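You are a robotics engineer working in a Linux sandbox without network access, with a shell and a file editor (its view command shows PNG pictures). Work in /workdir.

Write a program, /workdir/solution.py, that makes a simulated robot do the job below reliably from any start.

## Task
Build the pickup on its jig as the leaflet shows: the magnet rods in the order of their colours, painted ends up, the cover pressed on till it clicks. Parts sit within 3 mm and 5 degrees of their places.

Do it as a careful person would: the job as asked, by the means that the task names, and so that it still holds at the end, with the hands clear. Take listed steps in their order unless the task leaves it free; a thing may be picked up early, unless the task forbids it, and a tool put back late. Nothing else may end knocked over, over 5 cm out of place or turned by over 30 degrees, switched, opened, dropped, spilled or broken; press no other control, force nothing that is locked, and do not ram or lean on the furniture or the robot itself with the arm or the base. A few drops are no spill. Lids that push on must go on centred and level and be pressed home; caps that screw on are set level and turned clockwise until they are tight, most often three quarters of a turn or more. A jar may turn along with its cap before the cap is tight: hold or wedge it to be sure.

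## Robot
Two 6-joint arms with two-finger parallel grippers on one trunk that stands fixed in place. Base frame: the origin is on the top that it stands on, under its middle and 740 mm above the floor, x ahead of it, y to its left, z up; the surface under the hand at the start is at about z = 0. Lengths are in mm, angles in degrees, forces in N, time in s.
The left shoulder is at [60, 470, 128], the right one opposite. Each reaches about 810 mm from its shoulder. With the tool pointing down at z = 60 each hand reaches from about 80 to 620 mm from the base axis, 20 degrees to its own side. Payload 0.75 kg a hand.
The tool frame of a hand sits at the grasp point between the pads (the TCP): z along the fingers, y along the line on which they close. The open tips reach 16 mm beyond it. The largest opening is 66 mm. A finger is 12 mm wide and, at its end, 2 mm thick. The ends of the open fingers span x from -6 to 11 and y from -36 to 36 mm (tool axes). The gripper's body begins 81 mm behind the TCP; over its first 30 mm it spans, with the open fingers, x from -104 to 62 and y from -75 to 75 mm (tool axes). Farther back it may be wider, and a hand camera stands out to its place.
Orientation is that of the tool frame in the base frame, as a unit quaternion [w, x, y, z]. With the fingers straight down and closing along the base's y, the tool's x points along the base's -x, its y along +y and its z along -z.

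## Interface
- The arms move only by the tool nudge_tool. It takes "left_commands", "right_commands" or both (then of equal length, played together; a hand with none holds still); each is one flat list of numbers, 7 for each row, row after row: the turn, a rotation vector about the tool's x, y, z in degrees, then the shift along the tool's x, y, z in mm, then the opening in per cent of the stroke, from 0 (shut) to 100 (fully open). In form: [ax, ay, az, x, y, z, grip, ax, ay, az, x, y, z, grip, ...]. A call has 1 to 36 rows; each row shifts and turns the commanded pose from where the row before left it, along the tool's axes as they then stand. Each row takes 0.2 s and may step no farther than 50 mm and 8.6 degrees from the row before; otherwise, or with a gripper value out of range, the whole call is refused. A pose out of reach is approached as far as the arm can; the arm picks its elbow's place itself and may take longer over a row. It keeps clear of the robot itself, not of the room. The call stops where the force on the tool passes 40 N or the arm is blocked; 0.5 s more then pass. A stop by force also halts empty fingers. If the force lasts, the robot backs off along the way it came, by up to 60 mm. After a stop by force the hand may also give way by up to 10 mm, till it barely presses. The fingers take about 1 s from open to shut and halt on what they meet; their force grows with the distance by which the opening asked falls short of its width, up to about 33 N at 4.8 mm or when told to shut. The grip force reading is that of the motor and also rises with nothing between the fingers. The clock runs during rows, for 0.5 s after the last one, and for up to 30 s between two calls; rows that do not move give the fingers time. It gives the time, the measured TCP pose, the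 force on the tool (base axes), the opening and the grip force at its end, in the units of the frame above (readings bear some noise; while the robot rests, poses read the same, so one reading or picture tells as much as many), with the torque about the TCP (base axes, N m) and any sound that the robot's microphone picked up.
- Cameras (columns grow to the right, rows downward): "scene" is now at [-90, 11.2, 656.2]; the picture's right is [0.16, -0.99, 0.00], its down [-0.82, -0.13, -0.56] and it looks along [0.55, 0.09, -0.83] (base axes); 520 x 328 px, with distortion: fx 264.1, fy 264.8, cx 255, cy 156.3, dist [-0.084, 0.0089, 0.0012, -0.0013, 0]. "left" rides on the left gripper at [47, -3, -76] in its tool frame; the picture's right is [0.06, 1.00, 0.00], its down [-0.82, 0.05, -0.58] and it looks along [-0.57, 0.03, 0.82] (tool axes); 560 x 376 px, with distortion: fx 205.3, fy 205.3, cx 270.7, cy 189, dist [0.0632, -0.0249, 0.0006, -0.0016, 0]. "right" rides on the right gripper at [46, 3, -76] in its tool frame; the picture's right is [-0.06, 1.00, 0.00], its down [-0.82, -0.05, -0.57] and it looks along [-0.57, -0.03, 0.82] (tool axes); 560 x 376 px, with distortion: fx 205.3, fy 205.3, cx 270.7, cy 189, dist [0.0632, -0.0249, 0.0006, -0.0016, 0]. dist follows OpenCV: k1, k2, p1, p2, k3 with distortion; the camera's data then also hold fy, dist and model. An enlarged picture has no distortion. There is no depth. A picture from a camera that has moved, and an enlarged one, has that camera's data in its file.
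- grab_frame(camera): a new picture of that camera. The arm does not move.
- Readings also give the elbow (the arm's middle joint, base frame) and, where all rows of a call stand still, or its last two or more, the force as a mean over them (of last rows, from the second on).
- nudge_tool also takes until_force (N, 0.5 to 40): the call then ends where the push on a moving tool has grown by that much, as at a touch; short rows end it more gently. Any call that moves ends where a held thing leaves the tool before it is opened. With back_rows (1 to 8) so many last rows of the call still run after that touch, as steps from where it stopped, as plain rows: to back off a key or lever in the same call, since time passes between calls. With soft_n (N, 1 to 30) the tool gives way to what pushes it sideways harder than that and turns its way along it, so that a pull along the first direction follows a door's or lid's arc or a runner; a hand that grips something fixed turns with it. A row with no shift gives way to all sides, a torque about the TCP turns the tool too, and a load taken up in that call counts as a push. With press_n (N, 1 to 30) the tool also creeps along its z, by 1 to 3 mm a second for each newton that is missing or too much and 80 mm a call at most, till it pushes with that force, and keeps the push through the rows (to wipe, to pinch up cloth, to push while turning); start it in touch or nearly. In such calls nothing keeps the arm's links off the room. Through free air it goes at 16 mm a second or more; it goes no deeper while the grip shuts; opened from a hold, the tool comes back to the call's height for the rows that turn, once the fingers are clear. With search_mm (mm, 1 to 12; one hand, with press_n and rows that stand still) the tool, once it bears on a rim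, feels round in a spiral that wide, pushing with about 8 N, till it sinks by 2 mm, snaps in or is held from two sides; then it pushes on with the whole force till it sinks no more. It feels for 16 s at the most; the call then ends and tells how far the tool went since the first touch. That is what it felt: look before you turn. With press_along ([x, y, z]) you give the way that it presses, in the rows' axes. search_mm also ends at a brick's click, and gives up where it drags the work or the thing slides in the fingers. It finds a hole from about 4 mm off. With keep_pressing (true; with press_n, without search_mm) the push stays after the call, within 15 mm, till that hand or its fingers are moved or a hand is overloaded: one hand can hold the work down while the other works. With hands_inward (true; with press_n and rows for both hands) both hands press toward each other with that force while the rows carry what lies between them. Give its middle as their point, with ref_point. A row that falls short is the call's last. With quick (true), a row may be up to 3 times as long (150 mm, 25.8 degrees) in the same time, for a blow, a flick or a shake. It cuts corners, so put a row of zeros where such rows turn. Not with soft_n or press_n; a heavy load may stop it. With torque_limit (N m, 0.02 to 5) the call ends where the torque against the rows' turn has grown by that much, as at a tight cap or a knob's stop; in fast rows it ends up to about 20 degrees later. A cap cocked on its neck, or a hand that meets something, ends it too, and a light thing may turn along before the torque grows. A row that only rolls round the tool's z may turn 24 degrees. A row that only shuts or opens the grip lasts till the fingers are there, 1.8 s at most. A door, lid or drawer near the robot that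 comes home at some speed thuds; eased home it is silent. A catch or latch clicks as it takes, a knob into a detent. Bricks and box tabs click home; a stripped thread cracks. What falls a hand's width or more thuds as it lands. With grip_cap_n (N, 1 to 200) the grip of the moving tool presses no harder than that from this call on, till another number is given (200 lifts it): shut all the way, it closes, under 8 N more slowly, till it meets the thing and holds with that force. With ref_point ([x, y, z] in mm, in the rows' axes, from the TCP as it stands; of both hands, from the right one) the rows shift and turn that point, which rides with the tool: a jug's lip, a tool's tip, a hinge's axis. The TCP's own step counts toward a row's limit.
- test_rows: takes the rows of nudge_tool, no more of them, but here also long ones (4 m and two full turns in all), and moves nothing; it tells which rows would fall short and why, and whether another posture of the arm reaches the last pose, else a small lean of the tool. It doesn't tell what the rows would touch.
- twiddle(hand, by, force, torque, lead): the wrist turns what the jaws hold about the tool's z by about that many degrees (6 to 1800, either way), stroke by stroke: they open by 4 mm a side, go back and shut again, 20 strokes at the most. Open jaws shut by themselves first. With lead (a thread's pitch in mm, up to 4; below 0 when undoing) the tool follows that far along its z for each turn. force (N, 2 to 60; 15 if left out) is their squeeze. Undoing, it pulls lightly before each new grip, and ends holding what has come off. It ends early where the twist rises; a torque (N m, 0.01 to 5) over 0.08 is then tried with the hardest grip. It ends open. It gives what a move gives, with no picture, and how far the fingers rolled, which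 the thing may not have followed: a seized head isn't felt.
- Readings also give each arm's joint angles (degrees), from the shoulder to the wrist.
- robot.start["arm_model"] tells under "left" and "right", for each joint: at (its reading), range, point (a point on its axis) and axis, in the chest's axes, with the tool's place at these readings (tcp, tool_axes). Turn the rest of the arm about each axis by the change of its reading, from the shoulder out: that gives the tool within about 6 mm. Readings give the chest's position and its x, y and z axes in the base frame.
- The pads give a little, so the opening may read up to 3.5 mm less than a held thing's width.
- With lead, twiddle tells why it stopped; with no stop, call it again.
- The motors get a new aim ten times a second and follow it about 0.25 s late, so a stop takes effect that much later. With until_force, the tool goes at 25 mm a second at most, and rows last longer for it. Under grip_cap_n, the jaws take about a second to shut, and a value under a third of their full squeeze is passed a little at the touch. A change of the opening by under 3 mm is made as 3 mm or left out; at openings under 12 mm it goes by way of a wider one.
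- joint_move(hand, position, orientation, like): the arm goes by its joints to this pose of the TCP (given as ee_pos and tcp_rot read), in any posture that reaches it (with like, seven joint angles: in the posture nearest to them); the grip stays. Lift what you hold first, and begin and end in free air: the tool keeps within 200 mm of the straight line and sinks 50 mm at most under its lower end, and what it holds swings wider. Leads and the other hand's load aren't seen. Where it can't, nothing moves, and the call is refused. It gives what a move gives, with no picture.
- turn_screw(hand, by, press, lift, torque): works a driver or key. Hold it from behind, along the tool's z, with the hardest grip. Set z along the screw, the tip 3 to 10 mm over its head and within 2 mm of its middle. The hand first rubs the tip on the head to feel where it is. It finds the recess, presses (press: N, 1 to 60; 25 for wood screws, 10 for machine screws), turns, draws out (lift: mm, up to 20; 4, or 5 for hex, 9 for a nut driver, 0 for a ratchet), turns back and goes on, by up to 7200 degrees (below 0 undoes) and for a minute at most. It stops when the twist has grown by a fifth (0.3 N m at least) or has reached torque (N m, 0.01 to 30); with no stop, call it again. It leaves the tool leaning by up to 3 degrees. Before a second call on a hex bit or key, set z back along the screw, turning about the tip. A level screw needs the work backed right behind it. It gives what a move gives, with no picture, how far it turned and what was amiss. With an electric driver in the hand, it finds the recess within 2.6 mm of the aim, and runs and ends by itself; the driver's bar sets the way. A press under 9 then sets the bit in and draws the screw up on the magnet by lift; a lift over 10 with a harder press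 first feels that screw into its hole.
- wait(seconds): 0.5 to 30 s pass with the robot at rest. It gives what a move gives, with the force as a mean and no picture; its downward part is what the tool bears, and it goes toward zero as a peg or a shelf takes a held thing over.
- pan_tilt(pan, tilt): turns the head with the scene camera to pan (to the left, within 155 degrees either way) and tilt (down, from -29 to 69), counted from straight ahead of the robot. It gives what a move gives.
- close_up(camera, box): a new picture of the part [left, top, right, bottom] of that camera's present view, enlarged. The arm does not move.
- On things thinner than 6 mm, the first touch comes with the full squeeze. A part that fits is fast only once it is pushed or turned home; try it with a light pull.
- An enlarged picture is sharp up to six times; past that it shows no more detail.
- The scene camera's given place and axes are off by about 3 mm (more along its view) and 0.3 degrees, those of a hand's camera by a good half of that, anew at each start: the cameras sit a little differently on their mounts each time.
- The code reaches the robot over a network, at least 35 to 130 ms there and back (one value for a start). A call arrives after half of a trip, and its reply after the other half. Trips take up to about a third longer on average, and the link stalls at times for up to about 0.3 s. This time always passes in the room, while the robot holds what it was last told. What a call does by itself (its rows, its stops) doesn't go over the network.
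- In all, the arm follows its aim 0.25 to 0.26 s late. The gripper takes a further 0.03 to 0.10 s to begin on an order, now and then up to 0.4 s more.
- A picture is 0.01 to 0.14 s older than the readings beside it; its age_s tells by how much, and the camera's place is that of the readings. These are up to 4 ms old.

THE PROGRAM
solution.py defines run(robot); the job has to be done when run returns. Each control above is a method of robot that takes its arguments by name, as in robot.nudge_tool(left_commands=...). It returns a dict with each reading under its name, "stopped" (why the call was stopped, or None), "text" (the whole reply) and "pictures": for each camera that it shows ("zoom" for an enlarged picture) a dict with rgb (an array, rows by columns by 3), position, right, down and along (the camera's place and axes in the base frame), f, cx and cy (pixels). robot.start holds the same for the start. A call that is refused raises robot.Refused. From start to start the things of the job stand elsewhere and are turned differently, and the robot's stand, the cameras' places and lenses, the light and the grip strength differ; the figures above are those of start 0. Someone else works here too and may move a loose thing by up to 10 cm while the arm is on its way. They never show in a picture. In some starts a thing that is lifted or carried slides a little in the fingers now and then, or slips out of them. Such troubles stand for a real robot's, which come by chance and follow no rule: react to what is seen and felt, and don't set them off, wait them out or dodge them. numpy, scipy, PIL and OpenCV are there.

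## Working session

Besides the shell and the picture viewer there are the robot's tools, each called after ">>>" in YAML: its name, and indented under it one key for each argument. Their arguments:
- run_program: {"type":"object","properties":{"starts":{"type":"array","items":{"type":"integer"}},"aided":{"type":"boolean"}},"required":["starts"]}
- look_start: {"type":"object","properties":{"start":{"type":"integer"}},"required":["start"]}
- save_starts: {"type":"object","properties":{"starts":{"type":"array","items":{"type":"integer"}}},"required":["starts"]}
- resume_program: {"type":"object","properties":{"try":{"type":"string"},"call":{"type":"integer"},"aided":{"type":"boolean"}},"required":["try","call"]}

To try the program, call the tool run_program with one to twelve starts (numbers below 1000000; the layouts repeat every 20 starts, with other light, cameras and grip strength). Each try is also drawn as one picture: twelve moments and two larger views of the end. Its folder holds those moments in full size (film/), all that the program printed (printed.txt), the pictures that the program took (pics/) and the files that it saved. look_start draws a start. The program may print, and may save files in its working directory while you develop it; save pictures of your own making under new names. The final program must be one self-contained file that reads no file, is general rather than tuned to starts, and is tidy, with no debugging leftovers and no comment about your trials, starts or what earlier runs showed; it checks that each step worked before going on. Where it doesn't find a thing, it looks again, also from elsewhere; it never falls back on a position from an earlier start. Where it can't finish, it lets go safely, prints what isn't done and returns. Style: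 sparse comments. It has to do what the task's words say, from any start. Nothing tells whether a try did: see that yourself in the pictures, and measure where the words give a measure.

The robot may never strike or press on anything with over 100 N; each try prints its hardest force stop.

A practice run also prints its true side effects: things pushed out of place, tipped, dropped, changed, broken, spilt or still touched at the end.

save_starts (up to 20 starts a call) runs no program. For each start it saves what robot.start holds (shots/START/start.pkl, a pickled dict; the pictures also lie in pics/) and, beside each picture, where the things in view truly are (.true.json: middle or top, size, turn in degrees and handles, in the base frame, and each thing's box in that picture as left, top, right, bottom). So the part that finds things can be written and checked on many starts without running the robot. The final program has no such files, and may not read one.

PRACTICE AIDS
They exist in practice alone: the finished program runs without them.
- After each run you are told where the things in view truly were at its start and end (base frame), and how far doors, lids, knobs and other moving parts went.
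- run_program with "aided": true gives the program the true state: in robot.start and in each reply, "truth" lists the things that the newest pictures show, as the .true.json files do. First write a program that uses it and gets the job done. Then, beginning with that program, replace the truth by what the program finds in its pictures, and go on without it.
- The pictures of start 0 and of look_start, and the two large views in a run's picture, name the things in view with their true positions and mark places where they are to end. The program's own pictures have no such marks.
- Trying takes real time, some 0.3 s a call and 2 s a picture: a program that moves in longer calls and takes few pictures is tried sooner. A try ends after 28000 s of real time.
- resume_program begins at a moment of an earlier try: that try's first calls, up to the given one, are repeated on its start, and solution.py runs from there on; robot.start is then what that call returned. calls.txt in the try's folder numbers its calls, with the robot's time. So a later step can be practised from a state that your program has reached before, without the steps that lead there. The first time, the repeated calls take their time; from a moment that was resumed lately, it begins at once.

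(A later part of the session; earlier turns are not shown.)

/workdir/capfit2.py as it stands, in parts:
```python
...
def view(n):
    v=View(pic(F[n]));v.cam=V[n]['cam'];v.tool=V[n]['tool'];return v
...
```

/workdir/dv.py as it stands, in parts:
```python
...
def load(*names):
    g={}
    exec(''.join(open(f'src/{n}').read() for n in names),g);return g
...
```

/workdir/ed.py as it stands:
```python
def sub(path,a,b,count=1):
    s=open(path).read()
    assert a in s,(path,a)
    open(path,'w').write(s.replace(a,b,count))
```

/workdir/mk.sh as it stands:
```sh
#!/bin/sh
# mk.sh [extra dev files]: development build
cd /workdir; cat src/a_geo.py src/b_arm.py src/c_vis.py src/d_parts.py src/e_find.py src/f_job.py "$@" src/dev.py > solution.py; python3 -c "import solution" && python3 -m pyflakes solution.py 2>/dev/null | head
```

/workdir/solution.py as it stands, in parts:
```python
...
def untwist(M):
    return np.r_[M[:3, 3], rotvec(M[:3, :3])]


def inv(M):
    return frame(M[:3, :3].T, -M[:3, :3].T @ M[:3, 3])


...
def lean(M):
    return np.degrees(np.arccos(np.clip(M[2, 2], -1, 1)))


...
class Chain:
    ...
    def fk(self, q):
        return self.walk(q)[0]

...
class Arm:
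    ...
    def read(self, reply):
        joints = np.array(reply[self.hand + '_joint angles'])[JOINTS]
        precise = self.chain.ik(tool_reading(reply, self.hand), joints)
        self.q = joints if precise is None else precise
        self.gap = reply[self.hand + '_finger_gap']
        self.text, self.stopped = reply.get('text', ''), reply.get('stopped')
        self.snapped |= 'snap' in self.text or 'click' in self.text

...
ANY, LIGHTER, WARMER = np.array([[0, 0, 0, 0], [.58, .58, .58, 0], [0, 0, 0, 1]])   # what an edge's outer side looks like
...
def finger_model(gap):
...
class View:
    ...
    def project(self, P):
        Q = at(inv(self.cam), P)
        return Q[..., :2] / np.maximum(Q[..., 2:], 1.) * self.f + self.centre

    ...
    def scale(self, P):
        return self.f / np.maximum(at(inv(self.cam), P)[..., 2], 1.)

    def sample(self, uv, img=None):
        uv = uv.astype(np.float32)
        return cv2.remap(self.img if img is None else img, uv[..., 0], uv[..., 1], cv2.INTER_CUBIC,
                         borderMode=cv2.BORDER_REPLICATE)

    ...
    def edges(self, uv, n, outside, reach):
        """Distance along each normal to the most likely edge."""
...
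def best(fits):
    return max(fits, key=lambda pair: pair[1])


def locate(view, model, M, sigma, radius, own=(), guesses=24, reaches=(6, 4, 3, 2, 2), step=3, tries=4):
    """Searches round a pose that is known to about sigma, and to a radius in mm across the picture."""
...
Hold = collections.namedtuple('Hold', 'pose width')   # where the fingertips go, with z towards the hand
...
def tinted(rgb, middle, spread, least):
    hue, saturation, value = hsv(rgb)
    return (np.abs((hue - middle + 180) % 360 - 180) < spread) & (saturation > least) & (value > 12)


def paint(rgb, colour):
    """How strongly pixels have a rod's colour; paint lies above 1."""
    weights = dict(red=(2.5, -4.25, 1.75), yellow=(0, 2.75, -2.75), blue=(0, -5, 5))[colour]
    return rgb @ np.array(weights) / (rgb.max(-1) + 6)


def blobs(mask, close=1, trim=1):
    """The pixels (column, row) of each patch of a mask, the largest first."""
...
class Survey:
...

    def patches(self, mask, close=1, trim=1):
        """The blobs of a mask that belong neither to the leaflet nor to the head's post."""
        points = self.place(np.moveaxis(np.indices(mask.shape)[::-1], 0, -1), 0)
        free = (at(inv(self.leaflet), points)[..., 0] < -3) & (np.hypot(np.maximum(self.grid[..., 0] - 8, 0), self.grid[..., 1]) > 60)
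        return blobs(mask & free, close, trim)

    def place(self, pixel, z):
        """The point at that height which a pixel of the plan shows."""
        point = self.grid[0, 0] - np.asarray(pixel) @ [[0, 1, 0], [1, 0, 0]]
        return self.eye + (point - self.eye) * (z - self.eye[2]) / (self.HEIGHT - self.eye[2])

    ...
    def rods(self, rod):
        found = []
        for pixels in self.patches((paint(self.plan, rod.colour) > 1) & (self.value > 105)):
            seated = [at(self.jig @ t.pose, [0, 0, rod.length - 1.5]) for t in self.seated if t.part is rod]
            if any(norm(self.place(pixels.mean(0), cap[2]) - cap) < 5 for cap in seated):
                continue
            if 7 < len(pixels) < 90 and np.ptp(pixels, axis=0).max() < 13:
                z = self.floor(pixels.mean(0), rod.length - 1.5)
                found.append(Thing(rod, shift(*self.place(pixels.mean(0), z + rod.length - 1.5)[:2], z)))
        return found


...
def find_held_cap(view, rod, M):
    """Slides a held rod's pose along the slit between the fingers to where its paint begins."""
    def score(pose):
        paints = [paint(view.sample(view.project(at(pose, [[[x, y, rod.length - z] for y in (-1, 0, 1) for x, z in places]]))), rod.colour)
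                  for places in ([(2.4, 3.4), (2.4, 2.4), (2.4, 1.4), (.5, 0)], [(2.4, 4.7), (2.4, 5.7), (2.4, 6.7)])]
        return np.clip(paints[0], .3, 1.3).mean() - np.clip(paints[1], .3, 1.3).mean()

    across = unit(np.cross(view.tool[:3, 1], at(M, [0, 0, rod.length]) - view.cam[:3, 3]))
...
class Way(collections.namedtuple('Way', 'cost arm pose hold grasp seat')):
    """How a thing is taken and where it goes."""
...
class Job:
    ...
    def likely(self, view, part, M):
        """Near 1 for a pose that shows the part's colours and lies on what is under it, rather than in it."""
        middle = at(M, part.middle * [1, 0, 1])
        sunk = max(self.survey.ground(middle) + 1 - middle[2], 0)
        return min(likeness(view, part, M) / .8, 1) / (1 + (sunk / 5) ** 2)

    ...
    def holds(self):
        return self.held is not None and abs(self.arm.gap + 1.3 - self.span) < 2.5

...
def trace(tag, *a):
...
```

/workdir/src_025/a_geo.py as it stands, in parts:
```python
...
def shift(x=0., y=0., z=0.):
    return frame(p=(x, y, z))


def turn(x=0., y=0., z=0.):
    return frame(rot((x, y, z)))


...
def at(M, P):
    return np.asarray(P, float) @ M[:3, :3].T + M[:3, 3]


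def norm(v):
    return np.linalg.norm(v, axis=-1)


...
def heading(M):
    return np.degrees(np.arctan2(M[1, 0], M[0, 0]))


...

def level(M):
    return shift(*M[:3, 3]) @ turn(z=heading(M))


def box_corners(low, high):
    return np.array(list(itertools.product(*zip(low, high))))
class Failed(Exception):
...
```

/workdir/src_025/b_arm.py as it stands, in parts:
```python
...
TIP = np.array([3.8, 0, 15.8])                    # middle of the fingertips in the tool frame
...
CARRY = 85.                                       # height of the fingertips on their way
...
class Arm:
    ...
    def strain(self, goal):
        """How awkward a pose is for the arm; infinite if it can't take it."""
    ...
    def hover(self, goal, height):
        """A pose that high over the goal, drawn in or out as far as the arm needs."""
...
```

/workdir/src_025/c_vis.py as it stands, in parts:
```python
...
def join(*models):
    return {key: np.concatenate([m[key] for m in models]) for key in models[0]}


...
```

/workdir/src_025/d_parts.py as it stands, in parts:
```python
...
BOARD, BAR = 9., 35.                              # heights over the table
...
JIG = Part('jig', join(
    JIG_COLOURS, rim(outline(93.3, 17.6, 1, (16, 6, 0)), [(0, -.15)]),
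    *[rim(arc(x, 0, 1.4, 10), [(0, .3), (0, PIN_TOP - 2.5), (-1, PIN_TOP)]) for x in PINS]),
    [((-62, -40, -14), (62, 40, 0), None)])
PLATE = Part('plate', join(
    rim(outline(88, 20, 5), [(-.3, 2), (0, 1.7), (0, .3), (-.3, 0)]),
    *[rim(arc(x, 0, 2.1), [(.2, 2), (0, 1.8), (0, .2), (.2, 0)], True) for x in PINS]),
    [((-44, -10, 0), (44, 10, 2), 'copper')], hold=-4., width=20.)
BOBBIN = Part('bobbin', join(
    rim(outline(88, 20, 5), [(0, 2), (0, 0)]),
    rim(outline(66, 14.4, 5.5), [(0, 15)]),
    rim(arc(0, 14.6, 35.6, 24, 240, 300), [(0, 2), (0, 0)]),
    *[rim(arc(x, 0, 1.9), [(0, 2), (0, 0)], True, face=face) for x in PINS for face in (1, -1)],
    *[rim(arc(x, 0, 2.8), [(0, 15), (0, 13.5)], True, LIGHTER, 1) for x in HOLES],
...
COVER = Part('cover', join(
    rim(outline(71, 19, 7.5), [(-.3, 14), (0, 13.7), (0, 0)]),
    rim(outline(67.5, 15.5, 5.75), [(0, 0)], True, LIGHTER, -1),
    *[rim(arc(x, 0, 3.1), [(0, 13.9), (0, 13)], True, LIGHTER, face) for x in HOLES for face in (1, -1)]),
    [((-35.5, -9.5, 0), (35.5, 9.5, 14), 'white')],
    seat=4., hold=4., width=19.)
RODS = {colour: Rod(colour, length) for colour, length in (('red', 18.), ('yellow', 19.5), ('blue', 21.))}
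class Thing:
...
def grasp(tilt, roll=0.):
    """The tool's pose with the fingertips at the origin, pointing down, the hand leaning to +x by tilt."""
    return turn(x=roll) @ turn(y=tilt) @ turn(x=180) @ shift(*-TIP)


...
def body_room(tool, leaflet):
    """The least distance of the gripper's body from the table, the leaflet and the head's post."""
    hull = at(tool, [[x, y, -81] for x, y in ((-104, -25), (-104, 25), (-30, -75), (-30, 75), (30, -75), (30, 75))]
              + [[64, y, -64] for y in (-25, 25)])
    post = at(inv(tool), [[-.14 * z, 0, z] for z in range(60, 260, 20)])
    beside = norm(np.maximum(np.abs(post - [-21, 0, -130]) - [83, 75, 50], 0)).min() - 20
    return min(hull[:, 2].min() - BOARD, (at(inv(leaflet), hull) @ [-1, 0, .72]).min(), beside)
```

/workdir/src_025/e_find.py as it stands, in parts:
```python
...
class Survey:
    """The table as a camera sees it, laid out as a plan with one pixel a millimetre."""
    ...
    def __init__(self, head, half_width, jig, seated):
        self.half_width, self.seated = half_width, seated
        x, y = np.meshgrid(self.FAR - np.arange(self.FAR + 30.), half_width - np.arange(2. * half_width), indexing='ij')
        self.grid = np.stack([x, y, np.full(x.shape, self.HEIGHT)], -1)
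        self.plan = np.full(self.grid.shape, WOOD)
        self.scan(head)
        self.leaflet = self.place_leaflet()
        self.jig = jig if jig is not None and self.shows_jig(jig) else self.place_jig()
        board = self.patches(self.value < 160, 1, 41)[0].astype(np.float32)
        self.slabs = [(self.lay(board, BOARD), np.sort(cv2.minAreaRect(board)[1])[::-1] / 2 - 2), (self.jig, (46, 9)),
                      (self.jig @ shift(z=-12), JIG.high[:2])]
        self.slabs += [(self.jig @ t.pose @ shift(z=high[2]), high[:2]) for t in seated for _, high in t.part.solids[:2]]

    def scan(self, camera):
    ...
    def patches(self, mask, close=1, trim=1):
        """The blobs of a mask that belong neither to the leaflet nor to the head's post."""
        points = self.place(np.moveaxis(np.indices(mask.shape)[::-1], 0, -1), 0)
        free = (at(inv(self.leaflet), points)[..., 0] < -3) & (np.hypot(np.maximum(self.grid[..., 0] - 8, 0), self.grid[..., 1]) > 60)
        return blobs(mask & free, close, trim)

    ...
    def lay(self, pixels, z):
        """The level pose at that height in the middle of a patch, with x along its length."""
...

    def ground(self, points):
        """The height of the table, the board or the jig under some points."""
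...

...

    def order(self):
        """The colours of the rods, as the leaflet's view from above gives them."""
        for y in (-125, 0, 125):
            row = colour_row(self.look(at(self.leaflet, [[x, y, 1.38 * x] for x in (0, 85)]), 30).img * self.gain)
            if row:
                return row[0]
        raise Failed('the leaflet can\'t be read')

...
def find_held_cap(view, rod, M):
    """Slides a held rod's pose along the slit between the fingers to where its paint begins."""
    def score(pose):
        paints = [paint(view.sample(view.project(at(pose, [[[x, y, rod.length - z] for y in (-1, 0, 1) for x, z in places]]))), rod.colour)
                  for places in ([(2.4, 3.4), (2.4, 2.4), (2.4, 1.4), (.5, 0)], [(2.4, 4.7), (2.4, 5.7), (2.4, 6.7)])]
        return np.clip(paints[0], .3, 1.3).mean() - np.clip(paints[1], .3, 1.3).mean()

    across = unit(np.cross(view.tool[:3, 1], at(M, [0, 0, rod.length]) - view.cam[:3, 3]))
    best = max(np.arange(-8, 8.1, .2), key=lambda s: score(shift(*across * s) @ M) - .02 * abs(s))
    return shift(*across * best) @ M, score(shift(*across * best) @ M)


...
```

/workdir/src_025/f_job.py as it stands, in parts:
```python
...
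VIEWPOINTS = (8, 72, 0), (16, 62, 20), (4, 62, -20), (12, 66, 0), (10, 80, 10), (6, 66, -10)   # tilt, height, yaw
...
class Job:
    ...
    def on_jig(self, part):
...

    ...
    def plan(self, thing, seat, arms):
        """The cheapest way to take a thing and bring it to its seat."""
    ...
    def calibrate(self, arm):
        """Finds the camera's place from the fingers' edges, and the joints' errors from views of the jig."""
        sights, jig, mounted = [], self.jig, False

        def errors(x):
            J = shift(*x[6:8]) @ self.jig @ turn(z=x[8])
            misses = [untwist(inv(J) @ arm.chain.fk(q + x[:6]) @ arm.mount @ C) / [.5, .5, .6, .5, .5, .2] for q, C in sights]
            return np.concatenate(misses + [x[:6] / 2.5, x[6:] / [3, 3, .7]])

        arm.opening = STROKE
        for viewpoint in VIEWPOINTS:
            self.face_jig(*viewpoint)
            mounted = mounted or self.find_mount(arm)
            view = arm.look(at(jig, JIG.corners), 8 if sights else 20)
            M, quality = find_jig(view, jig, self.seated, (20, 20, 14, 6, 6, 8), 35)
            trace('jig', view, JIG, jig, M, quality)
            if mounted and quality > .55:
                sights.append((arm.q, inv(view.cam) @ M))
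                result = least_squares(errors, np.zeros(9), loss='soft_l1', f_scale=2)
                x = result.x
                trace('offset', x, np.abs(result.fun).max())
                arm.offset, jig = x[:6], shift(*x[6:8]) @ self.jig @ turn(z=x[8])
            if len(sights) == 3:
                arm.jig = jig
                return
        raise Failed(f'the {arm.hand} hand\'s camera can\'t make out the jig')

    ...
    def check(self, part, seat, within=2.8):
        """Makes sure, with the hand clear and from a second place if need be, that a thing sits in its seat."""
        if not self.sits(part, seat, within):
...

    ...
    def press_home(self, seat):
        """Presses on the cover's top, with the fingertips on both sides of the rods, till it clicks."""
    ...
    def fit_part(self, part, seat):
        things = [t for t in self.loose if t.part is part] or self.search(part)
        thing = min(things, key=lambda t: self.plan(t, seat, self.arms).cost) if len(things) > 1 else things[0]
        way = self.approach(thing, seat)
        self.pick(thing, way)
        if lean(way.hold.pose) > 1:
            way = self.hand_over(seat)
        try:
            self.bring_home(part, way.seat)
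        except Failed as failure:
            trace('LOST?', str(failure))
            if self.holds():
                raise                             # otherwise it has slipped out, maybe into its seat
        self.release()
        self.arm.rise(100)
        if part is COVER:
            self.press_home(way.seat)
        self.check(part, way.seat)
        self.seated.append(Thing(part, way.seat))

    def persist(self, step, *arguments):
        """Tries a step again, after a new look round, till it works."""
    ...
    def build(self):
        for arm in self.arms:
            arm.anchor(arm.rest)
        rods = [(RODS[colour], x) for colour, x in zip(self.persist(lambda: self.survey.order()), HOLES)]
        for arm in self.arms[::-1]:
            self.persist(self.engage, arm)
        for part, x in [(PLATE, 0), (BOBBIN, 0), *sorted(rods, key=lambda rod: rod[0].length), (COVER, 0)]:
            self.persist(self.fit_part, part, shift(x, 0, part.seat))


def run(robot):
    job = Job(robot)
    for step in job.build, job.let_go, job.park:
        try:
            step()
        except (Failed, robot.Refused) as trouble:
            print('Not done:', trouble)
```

View /workdir/pics/dist.png

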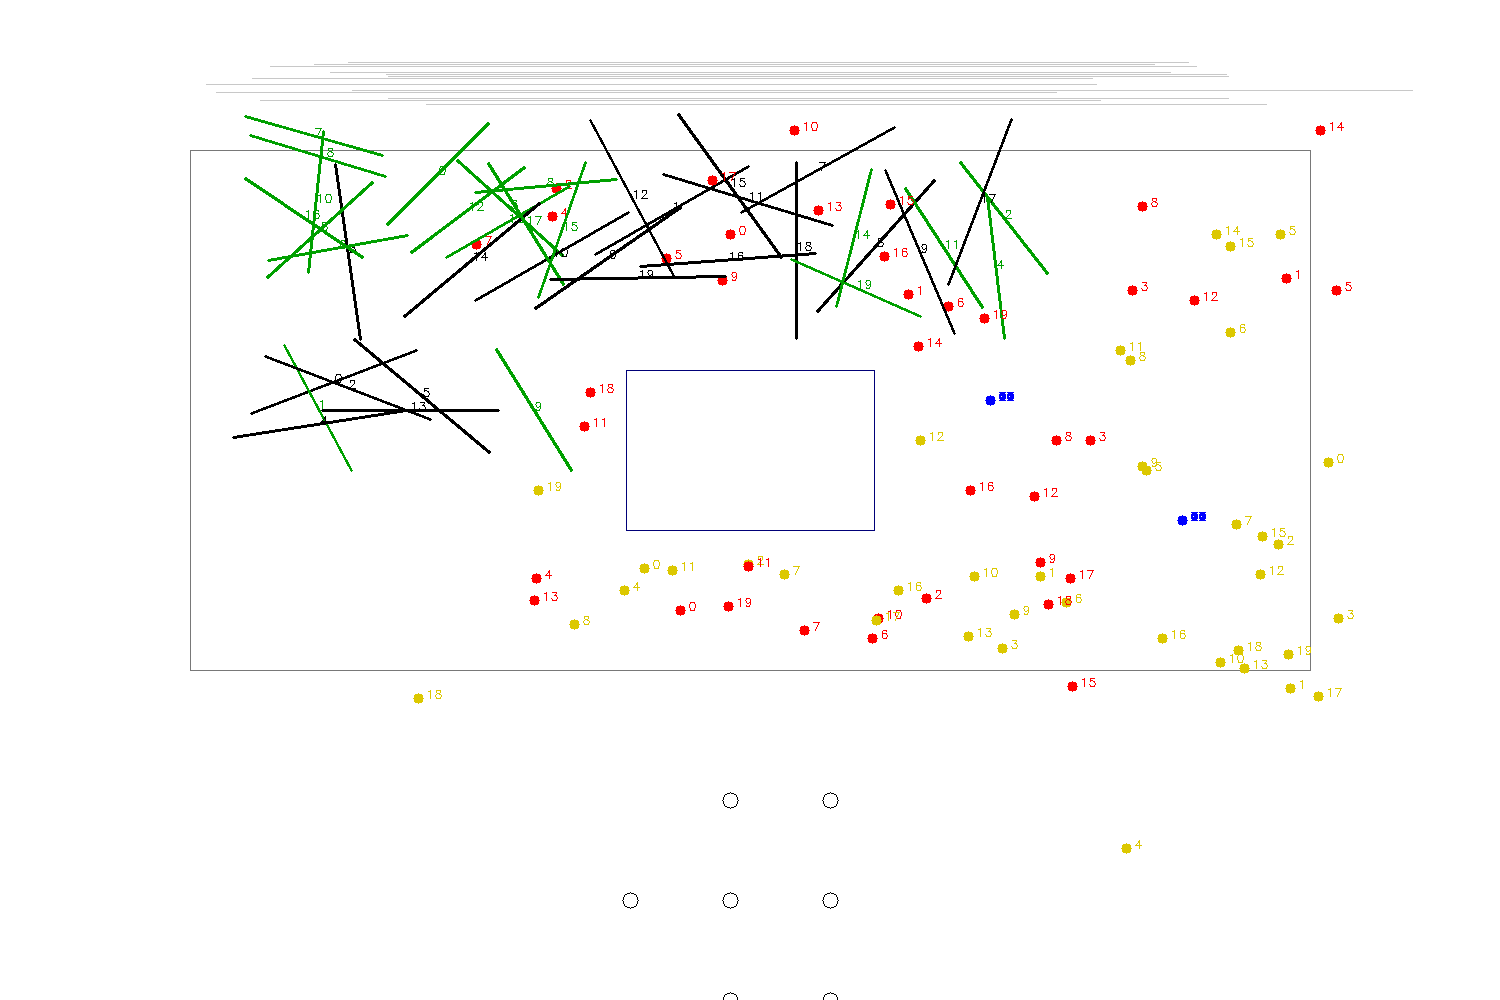

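```bash
cd /workdir && cat > cover_map.py <<'E'
from dv import *
import time
from multiprocessing import Pool
G=load('a_geo.py','b_arm.py','c_vis.py','d_parts.py','e_find.py','f_job.py');G['trace']=lambda *a:None
globals().update({k:v for k,v in G.items() if not k.startswith('__')})
class R: start=pickle.load(open(sorted(glob.glob('shots/*/start.pkl'))[0],'rb'))
def job(jx,jy):
    j=Job(R);j.jig=shift(jx,jy,BAR)@turn(z=-90)
    s=j.survey=Survey.__new__(Survey);s.leaflet=shift(jx+178,jy)
    s.slabs=[(shift(jx+20,jy,9)@turn(z=90),(278,128)),(j.jig,(46,9)),(j.jig@shift(z=-12),JIG.high[:2])]
    return j
def one(a):
    jx,jy,name,x,y,yaw=a;j=job(jx,jy);part=dict(rod=RODS['red'],bobbin=BOBBIN,cover=COVER)[name]
    t=Thing(part,shift(x,y,j.survey.ground(np.array([x,y,0.])))@turn(z=yaw));j.loose=[t]
    w=j.plan(t,shift(0,0,part.seat),j.arms)
    if w.arm is None: return 999,'-'
    ok=True
    try:
        for h in 48,18:
            tool=w.tool(w.pose,h);lack=max(15-body_room(tool,j.survey.leaflet),0);tool=shift(*-lack*j.survey.leaflet[:3,0])@tool
            w.arm.hover(tool,0);w.arm.hover(tool,max(CARRY-at(tool,TIP)[2],3))
    except Failed: ok=False
    return w.cost,(w.arm.hand[0] if ok else '!')
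if __name__=='__main__':
    jx,jy,name=int(sys.argv[1]),int(sys.argv[2]),sys.argv[3]
    xs=list(range(jx+165,-100,-45)) if name=='rod' else list(range(jx+140,jx-130,-50));ys=list(range(400,-401,-50))
    for yaw in ([0] if name=='rod' else [0,45,90,135]):
        t0=time.time();out=Pool(2).map(one,[(jx,jy,name,x,y,yaw) for x in xs for y in ys])
        print(name,jx,jy,yaw,round(time.time()-t0));print('    ',*['%4d'%y for y in ys])
        for i,x in enumerate(xs): print('%4d'%x,*['%3d%s'%(min(c,999),h) for c,h in out[i*len(ys):(i+1)*len(ys)]])
E
export OMP_NUM_THREADS=1 OPENBLAS_NUM_THREADS=1; timeout 550 python3 cover_map.py 275 -60 rod;  timeout 250 python3 cover_map.py 175 40 rod
```

```text
rod 275 -60 0 368
      400  350  300  250  200  150  100   50    0  -50 -100 -150 -200 -250 -300 -350 -400
 440   5l   5l   5l   5l   6l   6l   6l   7l   7r   6r   6r   6r   6r   5r   5r   5r   5r
 395   5l   5l   5l   5l   5l   6l   6l   6l   7r   6r   6r   6r   5r   5r   5r   5r   5r
 350   4l   4l   5l   5l   5l   5l   6l   6l   6r   6r   6r   5r   5r   5r   5r   4r   4r
 305   4l   4l   4l   5l   5l   5l   5l   6l   6r   6r   5r   5r   5r   4r   4r   4r   4r
 260   3l   4l   4l   4l   5l   5l   5l   6l   6r   6r   5r   5r   5r   4r   4r   4r   3r
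 215   3l   3l   4l   4l   4l   5l   5l   5l   6l   5r   5r   5r   4r   4r   4r   3r   3r
 170   4l   4l   3l   4l   4l   5l   5l   5l   6r   5r   5r   5r   4r   4r   4r   5r   4r
 125   3l   7l   3l   4l   4l   5l   5l   5l   6r   5r   5r   5r   4r   4r   3r   8r   3r
  80   3l  10l   5l   4l   4l   4l   5l   6l   8r   6r   5r   4r   4r   4r   5r  11r   3r
  35  12l  11l   5l   4l   4l   4l   5l  10l  50r   9r   5r   4r   4r   4r   5r  11r 999-
 -10   4l   7l   3l   4l   4l   5l   8l  58r 142r  58l   8r   5r   4r   4r   3r   8r   4r
 -55   4l   4l   3l   4l   4l   5l   7l  18l 126r  18r   7r   5r   4r   4r   3r   5r   4r
Still running in the background as job /tmp/bash_jobs.1000/5ab8d2018117 (pid 8700).
```

```bash
cd /workdir && kill -- -$(cat /tmp/bash_jobs.1000/5ab8d2018117/pid); cat > jig_map.py <<'E'
from cover_map import *
for jx in 125,175,225,275,325,375:
    row=[]
    for jy in 140,90,40,-10,-60,-110,-160:
        j=job(jx,jy);cell=''
        for arm in j.arms:
            n=0
            for tilt,height,yaw in VIEWPOINTS:
                g=j.jig @ turn(z=90 + 90 * arm.side + yaw) @ shift(20 + tilt) @ grasp(tilt)
                try: p=arm.hover(g,height);n=max(n,norm((p-g)[:2,3]))
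                except Failed: n=99
            s=max(min(arm.strain(j.jig@shift(x,0,12)@turn(z=yaw)@grasp(t)) for yaw in(0,180) for t in (12,4,20,-4,-12)) for x in(-26,26))
            cell+=' %2d/%4.1f'%(n,min(s,99))
        row.append(cell)
    print(jx,*row,sep=' |')
E
OMP_NUM_THREADS=1 python3 jig_map.py
```

```text
125 |  4/ 0.0  4/ 0.0 |  0/ 0.0  0/ 0.0 |  0/ 0.0  0/ 0.0 |  0/ 0.0  0/ 0.0 |  0/ 0.0  0/ 0.0 |  0/ 0.0  0/ 0.0 | 30/ 3.2  5/ 0.0
175 |  0/ 0.0 15/ 0.4 |  0/ 0.0  0/ 0.0 |  0/ 0.0  0/ 0.0 |  0/ 0.0  0/ 0.0 |  0/ 0.0  0/ 0.0 |  0/ 0.0  0/ 0.0 | 39/99.0  0/ 0.0
225 |  0/ 0.0 25/ 3.0 |  0/ 0.0  0/ 0.0 |  0/ 0.0  0/ 0.0 |  0/ 0.0  0/ 0.0 |  0/ 0.0  0/ 0.0 |  5/ 0.0  0/ 0.0 | 50/99.0  0/ 0.0
275 |  0/ 0.0 40/99.0 |  0/ 0.0  0/ 0.0 |  0/ 0.0  0/ 0.0 |  0/ 0.0  0/ 0.0 |  0/ 0.0  0/ 0.0 | 20/ 0.4  0/ 0.0 | 65/99.0  0/ 0.0
325 |  0/ 0.0 55/99.0 |  0/ 0.0  9/ 0.7 |  0/ 0.0  0/ 0.0 |  0/ 0.0  0/ 0.0 |  0/ 0.0  0/ 0.0 | 40/99.0  0/ 0.0 | 85/99.0  0/ 0.0
375 |  0/ 0.0 80/99.0 |  0/ 0.0 34/99.0 |  0/ 0.0  0/ 0.0 |  0/ 0.0  0/ 0.0 | 25/ 0.6  0/ 0.0 | 65/99.0  0/ 0.0 | 99/99.0  0/ 0.0
```

```bash
cd /workdir && cat ed.py && cat > e1.py <<'E'
from ed import sub
J='src/f_job.py';F='src/e_find.py'
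sub(J,"""                result = least_squares(errors, np.zeros(9), loss='soft_l1', f_scale=2)
                x = result.x
                trace('offset', x, np.abs(result.fun).max())
""","""                x = least_squares(errors, np.zeros(9), loss='soft_l1', f_scale=2).x
                trace('offset', x, np.abs(errors(x)).max())
""")
sub(J,"""        except Failed as failure:
            trace('LOST?', str(failure))
""","""        except Failed:
            trace('LOST?', traceback.format_exc()[-60:].strip())
""")
sub(J,"""            self.press_home(way.seat)
        self.check(part, way.seat)
""","""            self.press_home(way.seat)
        else:
            self.check(part, way.seat)
""")
sub(J,"""            self.persist(self.fit_part, part, shift(x, 0, part.seat))


def run(robot):
    job = Job(robot)
    for step in job.build, job.let_go, job.park:
        try:
            step()
        except (Failed, robot.Refused) as trouble:
            print('Not done:', trouble)
""","""            self.persist(self.fit_part, part, shift(x, 0, part.seat))
        self.check(COVER, self.on_jig(COVER).pose)    # no second try: a cover that has clicked would lift the bobbin

    def missing(self):
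        parts = collections.Counter([PLATE, BOBBIN, *RODS.values(), *RODS.values(), COVER])
        parts.subtract(thing.part for thing in self.seated)
        return [part.name for part in parts.elements()]


def run(robot):
    job = Job(robot)
    for step in job.build, job.let_go, job.park:
        try:
            step()
        except (Failed, robot.Refused) as trouble:
            print('Could not finish:', trouble)
    if job.missing():
        print('Not fitted:', ', '.join(job.missing()))
""")
sub(F,"""        board = self.patches(self.value < 160, 1, 41)[0].astype(np.float32)
        self.slabs = [(self.lay(board, BOARD), np.sort(cv2.minAreaRect(board)[1])[::-1] / 2 - 2), (self.jig, (46, 9)),
                      (self.jig @ shift(z=-12), JIG.high[:2])]
        self.slabs += [(self.jig @ t.pose @ shift(z=high[2]), high[:2]) for t in seated for _, high in t.part.solids[:2]]
""","""        self.slabs = [self.place_board(), (self.jig, (46, 9)), (self.jig @ shift(z=-12), JIG.high[:2])]
        for thing in seated:
            self.slabs += [(self.jig @ thing.pose @ shift(z=high[2]), high[:2]) for _, high in thing.part.solids[:2]]
""")
sub(F,"""    def order(self):""","""    def place_board(self):
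        for pixels in self.patches(self.value < 160, 1, 41):
            return self.lay(pixels, BOARD), np.sort(cv2.minAreaRect(pixels.astype(np.float32))[1])[::-1] / 2 - 2
        raise Failed('the parts board is not to be seen')

    def order(self):""")
sub(F,"""    best = max(np.arange(-8, 8.1, .2), key=lambda s: score(shift(*across * s) @ M) - .02 * abs(s))
    return shift(*across * best) @ M, score(shift(*across * best) @ M)
""","""    slip = max(np.arange(-8, 8.1, .2), key=lambda s: score(shift(*across * s) @ M) - .02 * abs(s))
    return shift(*across * slip) @ M, score(shift(*across * slip) @ M)
""")
E
python3 e1.py && cat > fin.sh <<'E'
#!/bin/sh
# fin.sh: final build, without the traces
cd /workdir; cat src/a_geo.py src/b_arm.py src/c_vis.py src/d_parts.py src/e_find.py src/f_job.py | grep -v '\btrace(' > solution.py; python3 -c "import solution" && python3 -m pyflakes solution.py
E
chmod +x fin.sh; ./fin.sh; wc solution.py; awk 'length>120{print FILENAME":"FNR": "length": "$0}' solution.py; python3 -m pyflakes --version; python3 -m pycodestyle --version
```

```text
def sub(path,a,b,count=1):
    s=open(path).read()
    assert a in s,(path,a)
    open(path,'w').write(s.replace(a,b,count))
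 1402  8787 68793 solution.py
solution.py:229: 122:         lead[0, 1] -= norm(points[[2, 4], :2] - self.base) @ [.002, .0027]   # the shoulder's friction grows with its load
solution.py:361: 122: ANY, LIGHTER, WARMER = np.array([[0, 0, 0, 0], [.58, .58, .58, 0], [0, 0, 0, 1]])   # what an edge's outer side looks like
solution.py:393: 121:                 T=np.cross([0, 0, 1], out), side=np.full(count, -1 if hole else 1), outside=np.tile(outside, (count, 1)),
solution.py:538: 121:     a, b = (np.pad(cv2.GaussianBlur(x.sum(2) / energy, (0, 0), .8), 2 * r + 1) for x in (gx * gx - gy * gy, 2 * gx * gy))
solution.py:591: 122:                       for roll, x, depth, width in spare for yaw in (0, 180)]   # near an end, for when it has fallen over
solution.py:626: 137:     [((-33, -7.6, 2.5), (33, 7.6, 13)), ((-24, -12, -1), (24, -9, 3.2)), ((-36, -9, .4), (36, 9, 1.6)), ((-16, -16, .4), (16, -9, 1.6))],
solution.py:757: 134:         free = (at(inv(self.leaflet), points)[..., 0] < -3) & (np.hypot(np.maximum(self.grid[..., 0] - 8, 0), self.grid[..., 1]) > 60)
solution.py:810: 124:             red = at(inv(M), self.place(np.argwhere((paint(self.plan, 'red') > 1) & (self.value > 105))[:, ::-1], BAR - 12))
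solution.py:832: 123:         mask = {PLATE: tinted(self.plan, 21, 6, .57) & (self.value > 85), BOBBIN: self.value < 66, COVER: self.white}[part]
solution.py:856: 122:     uv = view.project(at(M, [low + lattice * (high - low) for (low, high), tone in zip(part.solids, part.tones) if tone]))
solution.py:860: 127:     tones.update(black=(light < .8) & (np.abs(warmth) < .25), white=(light > .8) & (np.abs(warmth) < .35), copper=warmth > .55)
solution.py:868: 123:                    (20, 20, 14, 20, 20, 8), 30, part.own, 150, tries=6) for yaw in part.ways for roll in range(0, 360, 30)]
solution.py:872: 121:     """The jig's pose in a hand camera's view: first by its colours, which nothing else shares, then by all its edges."""
solution.py:881: 133:     caps = [b for b in blobs((paint(view.img, rod.colour) > 1) & (view.hidden == 0), 5, 5) if 8 < len(b) / view.scale(cap) ** 2 < 50]
solution.py:889: 139:         paints = [paint(view.sample(view.project(at(pose, [[[x, y, rod.length - z] for y in (-1, 0, 1) for x, z in places]]))), rod.colour)
solution.py:1020: 126:             misses = [untwist(inv(J) @ arm.chain.fk(q + x[:6]) @ arm.mount @ C) / [.5, .5, .6, .5, .5, .2] for q, C in sights]
solution.py:1041: 122:         M, quality = locate(view, finger_model(arm.gap), view.tool, (6, 6, 8, .1, .1, .1), 10, reaches=(8, 6, 4, 3, 2, 2))
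solution.py:1080: 131:             scored.append((fits[1][0], np.prod([quality * self.likely(view, part, P) for view, (P, quality) in zip(views, fits)])))
solution.py:1106: 127:                 found, quality = best([(found, quality), locate(view, part.edges, M, (12, 1, 8, 4, 20, 2), 14, part.own, 200)])
solution.py:1223: 132:         for yaw, roll, back, S in itertools.product((0, 180), (-90, -45, 45, 90), (0, 180), [seat @ turn(z=a) for a in part.turns]):
solution.py:1226: 125:             cost = self.arm.strain(offer) + abs(180 - lean(offer) - lean(M)) + 5 * taker.strain(self.jig @ S @ hold.pose @ G)
solution.py:1227: 125:             ways.append(Way(cost + sum(taker.strain(M @ hold.pose @ shift(z=z) @ G) for z in (0, 60)), taker, M, hold, G, S))
python3.13: No module named pyflakes
python3.13: No module named pyflakes
python3.13: No module named pycodestyle
```

```bash
cd /workdir && cat > e2.py <<'E'
from ed import sub
A,V,P,F,J=['src/%s.py'%n for n in('b_arm','c_vis','d_parts','e_find','f_job')]
sub(A,"@ [.002, .0027]   # the shoulder's friction grows with its load","@ [.002, .0027]   # friction grows with the load")
sub(V,"ANY, LIGHTER, WARMER = np.array([[0, 0, 0, 0], [.58, .58, .58, 0], [0, 0, 0, 1]])   # what an edge's outer side looks like",
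 "ANY, LIGHTER, WARMER = np.array([[0, 0, 0, 0], [.58, .58, .58, 0], [0, 0, 0, 1]])   # looks of an edge's outer side")
sub(V,"""                T=np.cross([0, 0, 1], out), side=np.full(count, -1 if hole else 1), outside=np.tile(outside, (count, 1)),
                face=np.full(count, face))""","""                T=np.cross([0, 0, 1], out), side=np.full(count, -1 if hole else 1),
                outside=np.tile(outside, (count, 1)), face=np.full(count, face))""")
sub(V,"""    a, b = (np.pad(cv2.GaussianBlur(x.sum(2) / energy, (0, 0), .8), 2 * r + 1) for x in (gx * gx - gy * gy, 2 * gx * gy))""",
"""    a, b = (np.pad(cv2.GaussianBlur(x.sum(2) / energy, (0, 0), .8), 2 * r + 1)
            for x in (gx * gx - gy * gy, 2 * gx * gy))""")
sub(P,"(0, 180)]   # near an end, for when it has fallen over","(0, 180)]   # for when it has fallen over")
sub(P,"""    [((-33, -7.6, 2.5), (33, 7.6, 13)), ((-24, -12, -1), (24, -9, 3.2)), ((-36, -9, .4), (36, 9, 1.6)), ((-16, -16, .4), (16, -9, 1.6))],""",
"""    [((-33, -7.6, 2.5), (33, 7.6, 13)), ((-24, -12, -1), (24, -9, 3.2)),
     ((-36, -9, .4), (36, 9, 1.6)), ((-16, -16, .4), (16, -9, 1.6))],""")
sub(F,"""        free = (at(inv(self.leaflet), points)[..., 0] < -3) & (np.hypot(np.maximum(self.grid[..., 0] - 8, 0), self.grid[..., 1]) > 60)
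        return blobs(mask & free, close, trim)""","""        leaflet = at(inv(self.leaflet), points)[..., 0] >= -3
        post = np.hypot(np.maximum(self.grid[..., 0] - 8, 0), self.grid[..., 1]) <= 60
        return blobs(mask & ~leaflet & ~post, close, trim)""")
sub(F,"""            red = at(inv(M), self.place(np.argwhere((paint(self.plan, 'red') > 1) & (self.value > 105))[:, ::-1], BAR - 12))""",
"""            red = at(inv(M), self.place(np.argwhere(self.painted('red'))[:, ::-1], BAR - 12))""")
sub(F,"self.patches((paint(self.plan, rod.colour) > 1) & (self.value > 105))","self.patches(self.painted(rod.colour))")
sub(F,"""    def patches(self""","""    def painted(self, colour):
        return (paint(self.plan, colour) > 1) & (self.value > 105)

    def patches(self""")
sub(F,"""        mask = {PLATE: tinted(self.plan, 21, 6, .57) & (self.value > 85), BOBBIN: self.value < 66, COVER: self.white}[part]""",
"""        copper = tinted(self.plan, 21, 6, .57) & (self.value > 85)
        mask = {PLATE: copper, BOBBIN: self.value < 66, COVER: self.white}[part]""")
sub(F,"""    uv = view.project(at(M, [low + lattice * (high - low) for (low, high), tone in zip(part.solids, part.tones) if tone]))""",
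"""    points = [low + lattice * (high - low) for (low, high), tone in zip(part.solids, part.tones) if tone]
    uv = view.project(at(M, points))""")
sub(F,"""    tones.update(black=(light < .8) & (np.abs(warmth) < .25), white=(light > .8) & (np.abs(warmth) < .35), copper=warmth > .55)""",
"""    tones.update(black=(light < .8) & (np.abs(warmth) < .25), white=(light > .8) & (np.abs(warmth) < .35),
                 copper=warmth > .55)""")
sub(F,"""                   (20, 20, 14, 20, 20, 8), 30, part.own, 150, tries=6) for yaw in part.ways for roll in range(0, 360, 30)]""",
"""                   (20, 20, 14, 20, 20, 8), 30, part.own, 150, tries=6)
            for yaw in part.ways for roll in range(0, 360, 30)]""")
sub(F,"The jig's pose in a hand camera's view: first by its colours, which nothing else shares, then by all its edges.","The jig's pose, first by its colours, which nothing else shares, then by all its edges.")
sub(F,"""    caps = [b for b in blobs((paint(view.img, rod.colour) > 1) & (view.hidden == 0), 5, 5) if 8 < len(b) / view.scale(cap) ** 2 < 50]""",
"""    caps = [b for b in blobs((paint(view.img, rod.colour) > 1) & (view.hidden == 0), 5, 5)
            if 8 < len(b) / view.scale(cap) ** 2 < 50]""")
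sub(F,"""    def score(pose):
        paints = [paint(view.sample(view.project(at(pose, [[[x, y, rod.length - z] for y in (-1, 0, 1) for x, z in places]]))), rod.colour)
                  for places in ([(2.4, 3.4), (2.4, 2.4), (2.4, 1.4), (.5, 0)], [(2.4, 4.7), (2.4, 5.7), (2.4, 6.7)])]
        return np.clip(paints[0], .3, 1.3).mean() - np.clip(paints[1], .3, 1.3).mean()
""","""    def tint(pose, places):
        points = at(pose, [[[x, y, rod.length - z] for y in (-1, 0, 1) for x, z in places]])
        return np.clip(paint(view.sample(view.project(points)), rod.colour), .3, 1.3).mean()

    def score(pose):
        painted, bare = [(2.4, 3.4), (2.4, 2.4), (2.4, 1.4), (.5, 0)], [(2.4, 4.7), (2.4, 5.7), (2.4, 6.7)]
        return tint(pose, painted) - tint(pose, bare)
""")
sub(J,"""            misses = [untwist(inv(J) @ arm.chain.fk(q + x[:6]) @ arm.mount @ C) / [.5, .5, .6, .5, .5, .2] for q, C in sights]""",
"""            misses = [untwist(inv(J) @ arm.chain.fk(q + x[:6]) @ arm.mount @ C) / [.5, .5, .6, .5, .5, .2]
                      for q, C in sights]""")
sub(J,"""        M, quality = locate(view, finger_model(arm.gap), view.tool, (6, 6, 8, .1, .1, .1), 10, reaches=(8, 6, 4, 3, 2, 2))""",
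"""        M, quality = locate(view, finger_model(arm.gap), view.tool, (6, 6, 8, .1, .1, .1), 10,
                            reaches=(8, 6, 4, 3, 2, 2))""")
sub(J,"""            scored.append((fits[1][0], np.prod([quality * self.likely(view, part, P) for view, (P, quality) in zip(views, fits)])))""",
"""            scores = [quality * self.likely(view, part, P) for view, (P, quality) in zip(views, fits)]
            scored.append((fits[1][0], np.prod(scores)))""")
sub(J,"""                found, quality = best([(found, quality), locate(view, part.edges, M, (12, 1, 8, 4, 20, 2), 14, part.own, 200)])""",
"""                slid = locate(view, part.edges, M, (12, 1, 8, 4, 20, 2), 14, part.own, 200)
                found, quality = best([(found, quality), slid])""")
sub(J,"""        for yaw, roll, back, S in itertools.product((0, 180), (-90, -45, 45, 90), (0, 180), [seat @ turn(z=a) for a in part.turns]):
            M = shift(260, 0, 190) @ turn(z=yaw) @ turn(x=roll)
            offer, hold = M @ inv(self.held.pose), Hold(aside @ turn(z=back) @ part.holds[0].pose, part.holds[0].width)
            cost = self.arm.strain(offer) + abs(180 - lean(offer) - lean(M)) + 5 * taker.strain(self.jig @ S @ hold.pose @ G)
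            ways.append(Way(cost + sum(taker.strain(M @ hold.pose @ shift(z=z) @ G) for z in (0, 60)), taker, M, hold, G, S))
""","""        for yaw, roll, usual in itertools.product((0, 180), (-90, -45, 45, 90), part.holds):
            M = shift(260, 0, 190) @ turn(z=yaw) @ turn(x=roll)
            offer, hold = M @ inv(self.held.pose), Hold(aside @ usual.pose, usual.width)
            cost = self.arm.strain(offer) + abs(180 - lean(offer) - lean(M))
            cost += sum(taker.strain(M @ hold.pose @ shift(z=z) @ G) for z in (0, 60))
            cost += 5 * taker.strain(self.jig @ seat @ hold.pose @ G)
            ways.append(Way(cost, taker, M, hold, G, seat))
""")
E
python3 e2.py && cat > lint.py <<'E'
import ast,sys,builtins,symtable,re
src=open('solution.py').read();tree=ast.parse(src)
loads={n.id for n in ast.walk(tree) if isinstance(n,ast.Name) and isinstance(n.ctx,ast.Load)}
attrs={n.attr for n in ast.walk(tree) if isinstance(n,ast.Attribute) and isinstance(n.ctx,ast.Load)}
top=symtable.symtable(src,'s','exec');G={s.get_name() for s in top.get_symbols() if s.is_assigned() or s.is_imported()}
for g in G-loads-{'run'}: print('unused global',g)
for n in ast.walk(tree):
    if isinstance(n,ast.Attribute) and isinstance(n.ctx,ast.Store) and n.attr not in attrs: print('unused attr',n.attr,n.lineno)
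    if isinstance(n,ast.ClassDef):
        for f in n.body:
            if isinstance(f,ast.FunctionDef) and not f.name.startswith('__') and f.name not in attrs: print('unused method',f.name)
    if isinstance(n,ast.FunctionDef):
        l={m.id for m in ast.walk(n) if isinstance(m,ast.Name) and isinstance(m.ctx,ast.Load)}
        s={m.id for m in ast.walk(n) if isinstance(m,ast.Name) and isinstance(m.ctx,ast.Store)}|{a.arg for a in n.args.args}
        for v in s-l-{'_','self'}: print('unused local',n.name,v)
        for v in s&G: print('shadows',n.name,v)
def walk(t):
    for s in t.get_symbols():
        if s.is_global() and s.is_referenced() and s.get_name() not in G and not hasattr(builtins,s.get_name()): print('undefined',t.get_name(),s.get_name())
    for c in t.get_children(): walk(c)
walk(top)
for i,l in enumerate(src.split('\n'),1):
    if len(l)>120 or l!=l.rstrip(): print('long',i,len(l))
E
sed -i 's/python3 -m pyflakes solution.py.*/python3 lint.py/' fin.sh; sed -i 's/ && python3 -m pyflakes.*//' mk.sh; ./fin.sh; grep -c '"""' solution.py; grep -c '#' solution.py
```

```text
unused global level
shadows shift x
shadows turn x
shadows outline length
shadows arc x
shadows rim face
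shadows slide x
shadows finger_room x
shadows body_room x
shadows paint colour
shadows colour_row colour
shadows likeness colour
shadows find_held_cap x
shadows __init__ x
shadows __init__ colour
shadows __init__ length
shadows __init__ x
shadows painted colour
shadows order x
shadows tint x
shadows search x
shadows calibrate x
shadows see_jig x
shadows peck x
shadows press_home x
shadows build colour
shadows build x
shadows errors x
unused attr half_width 729
undefined top self
undefined top low
undefined top high
undefined top points
73
38
```

```bash
cd /workdir && cat > e3.py <<'E'
from ed import sub
sub('src/a_geo.py',"""def level(M):
    return shift(*M[:3, 3]) @ turn(z=heading(M))


""","")
sub('src/e_find.py',"self.half_width, self.seated = half_width, seated","self.seated = seated")
sub('lint.py',"for v in s&G:","for v in s&G-{'x','colour','length','face'}:")
sub('lint.py',"if s.is_global() and","if (t is top or t.get_name()!='top') and s.is_global() and")
E
python3 e3.py && ./fin.sh && ./mk.sh
```

```text
(no output)
```

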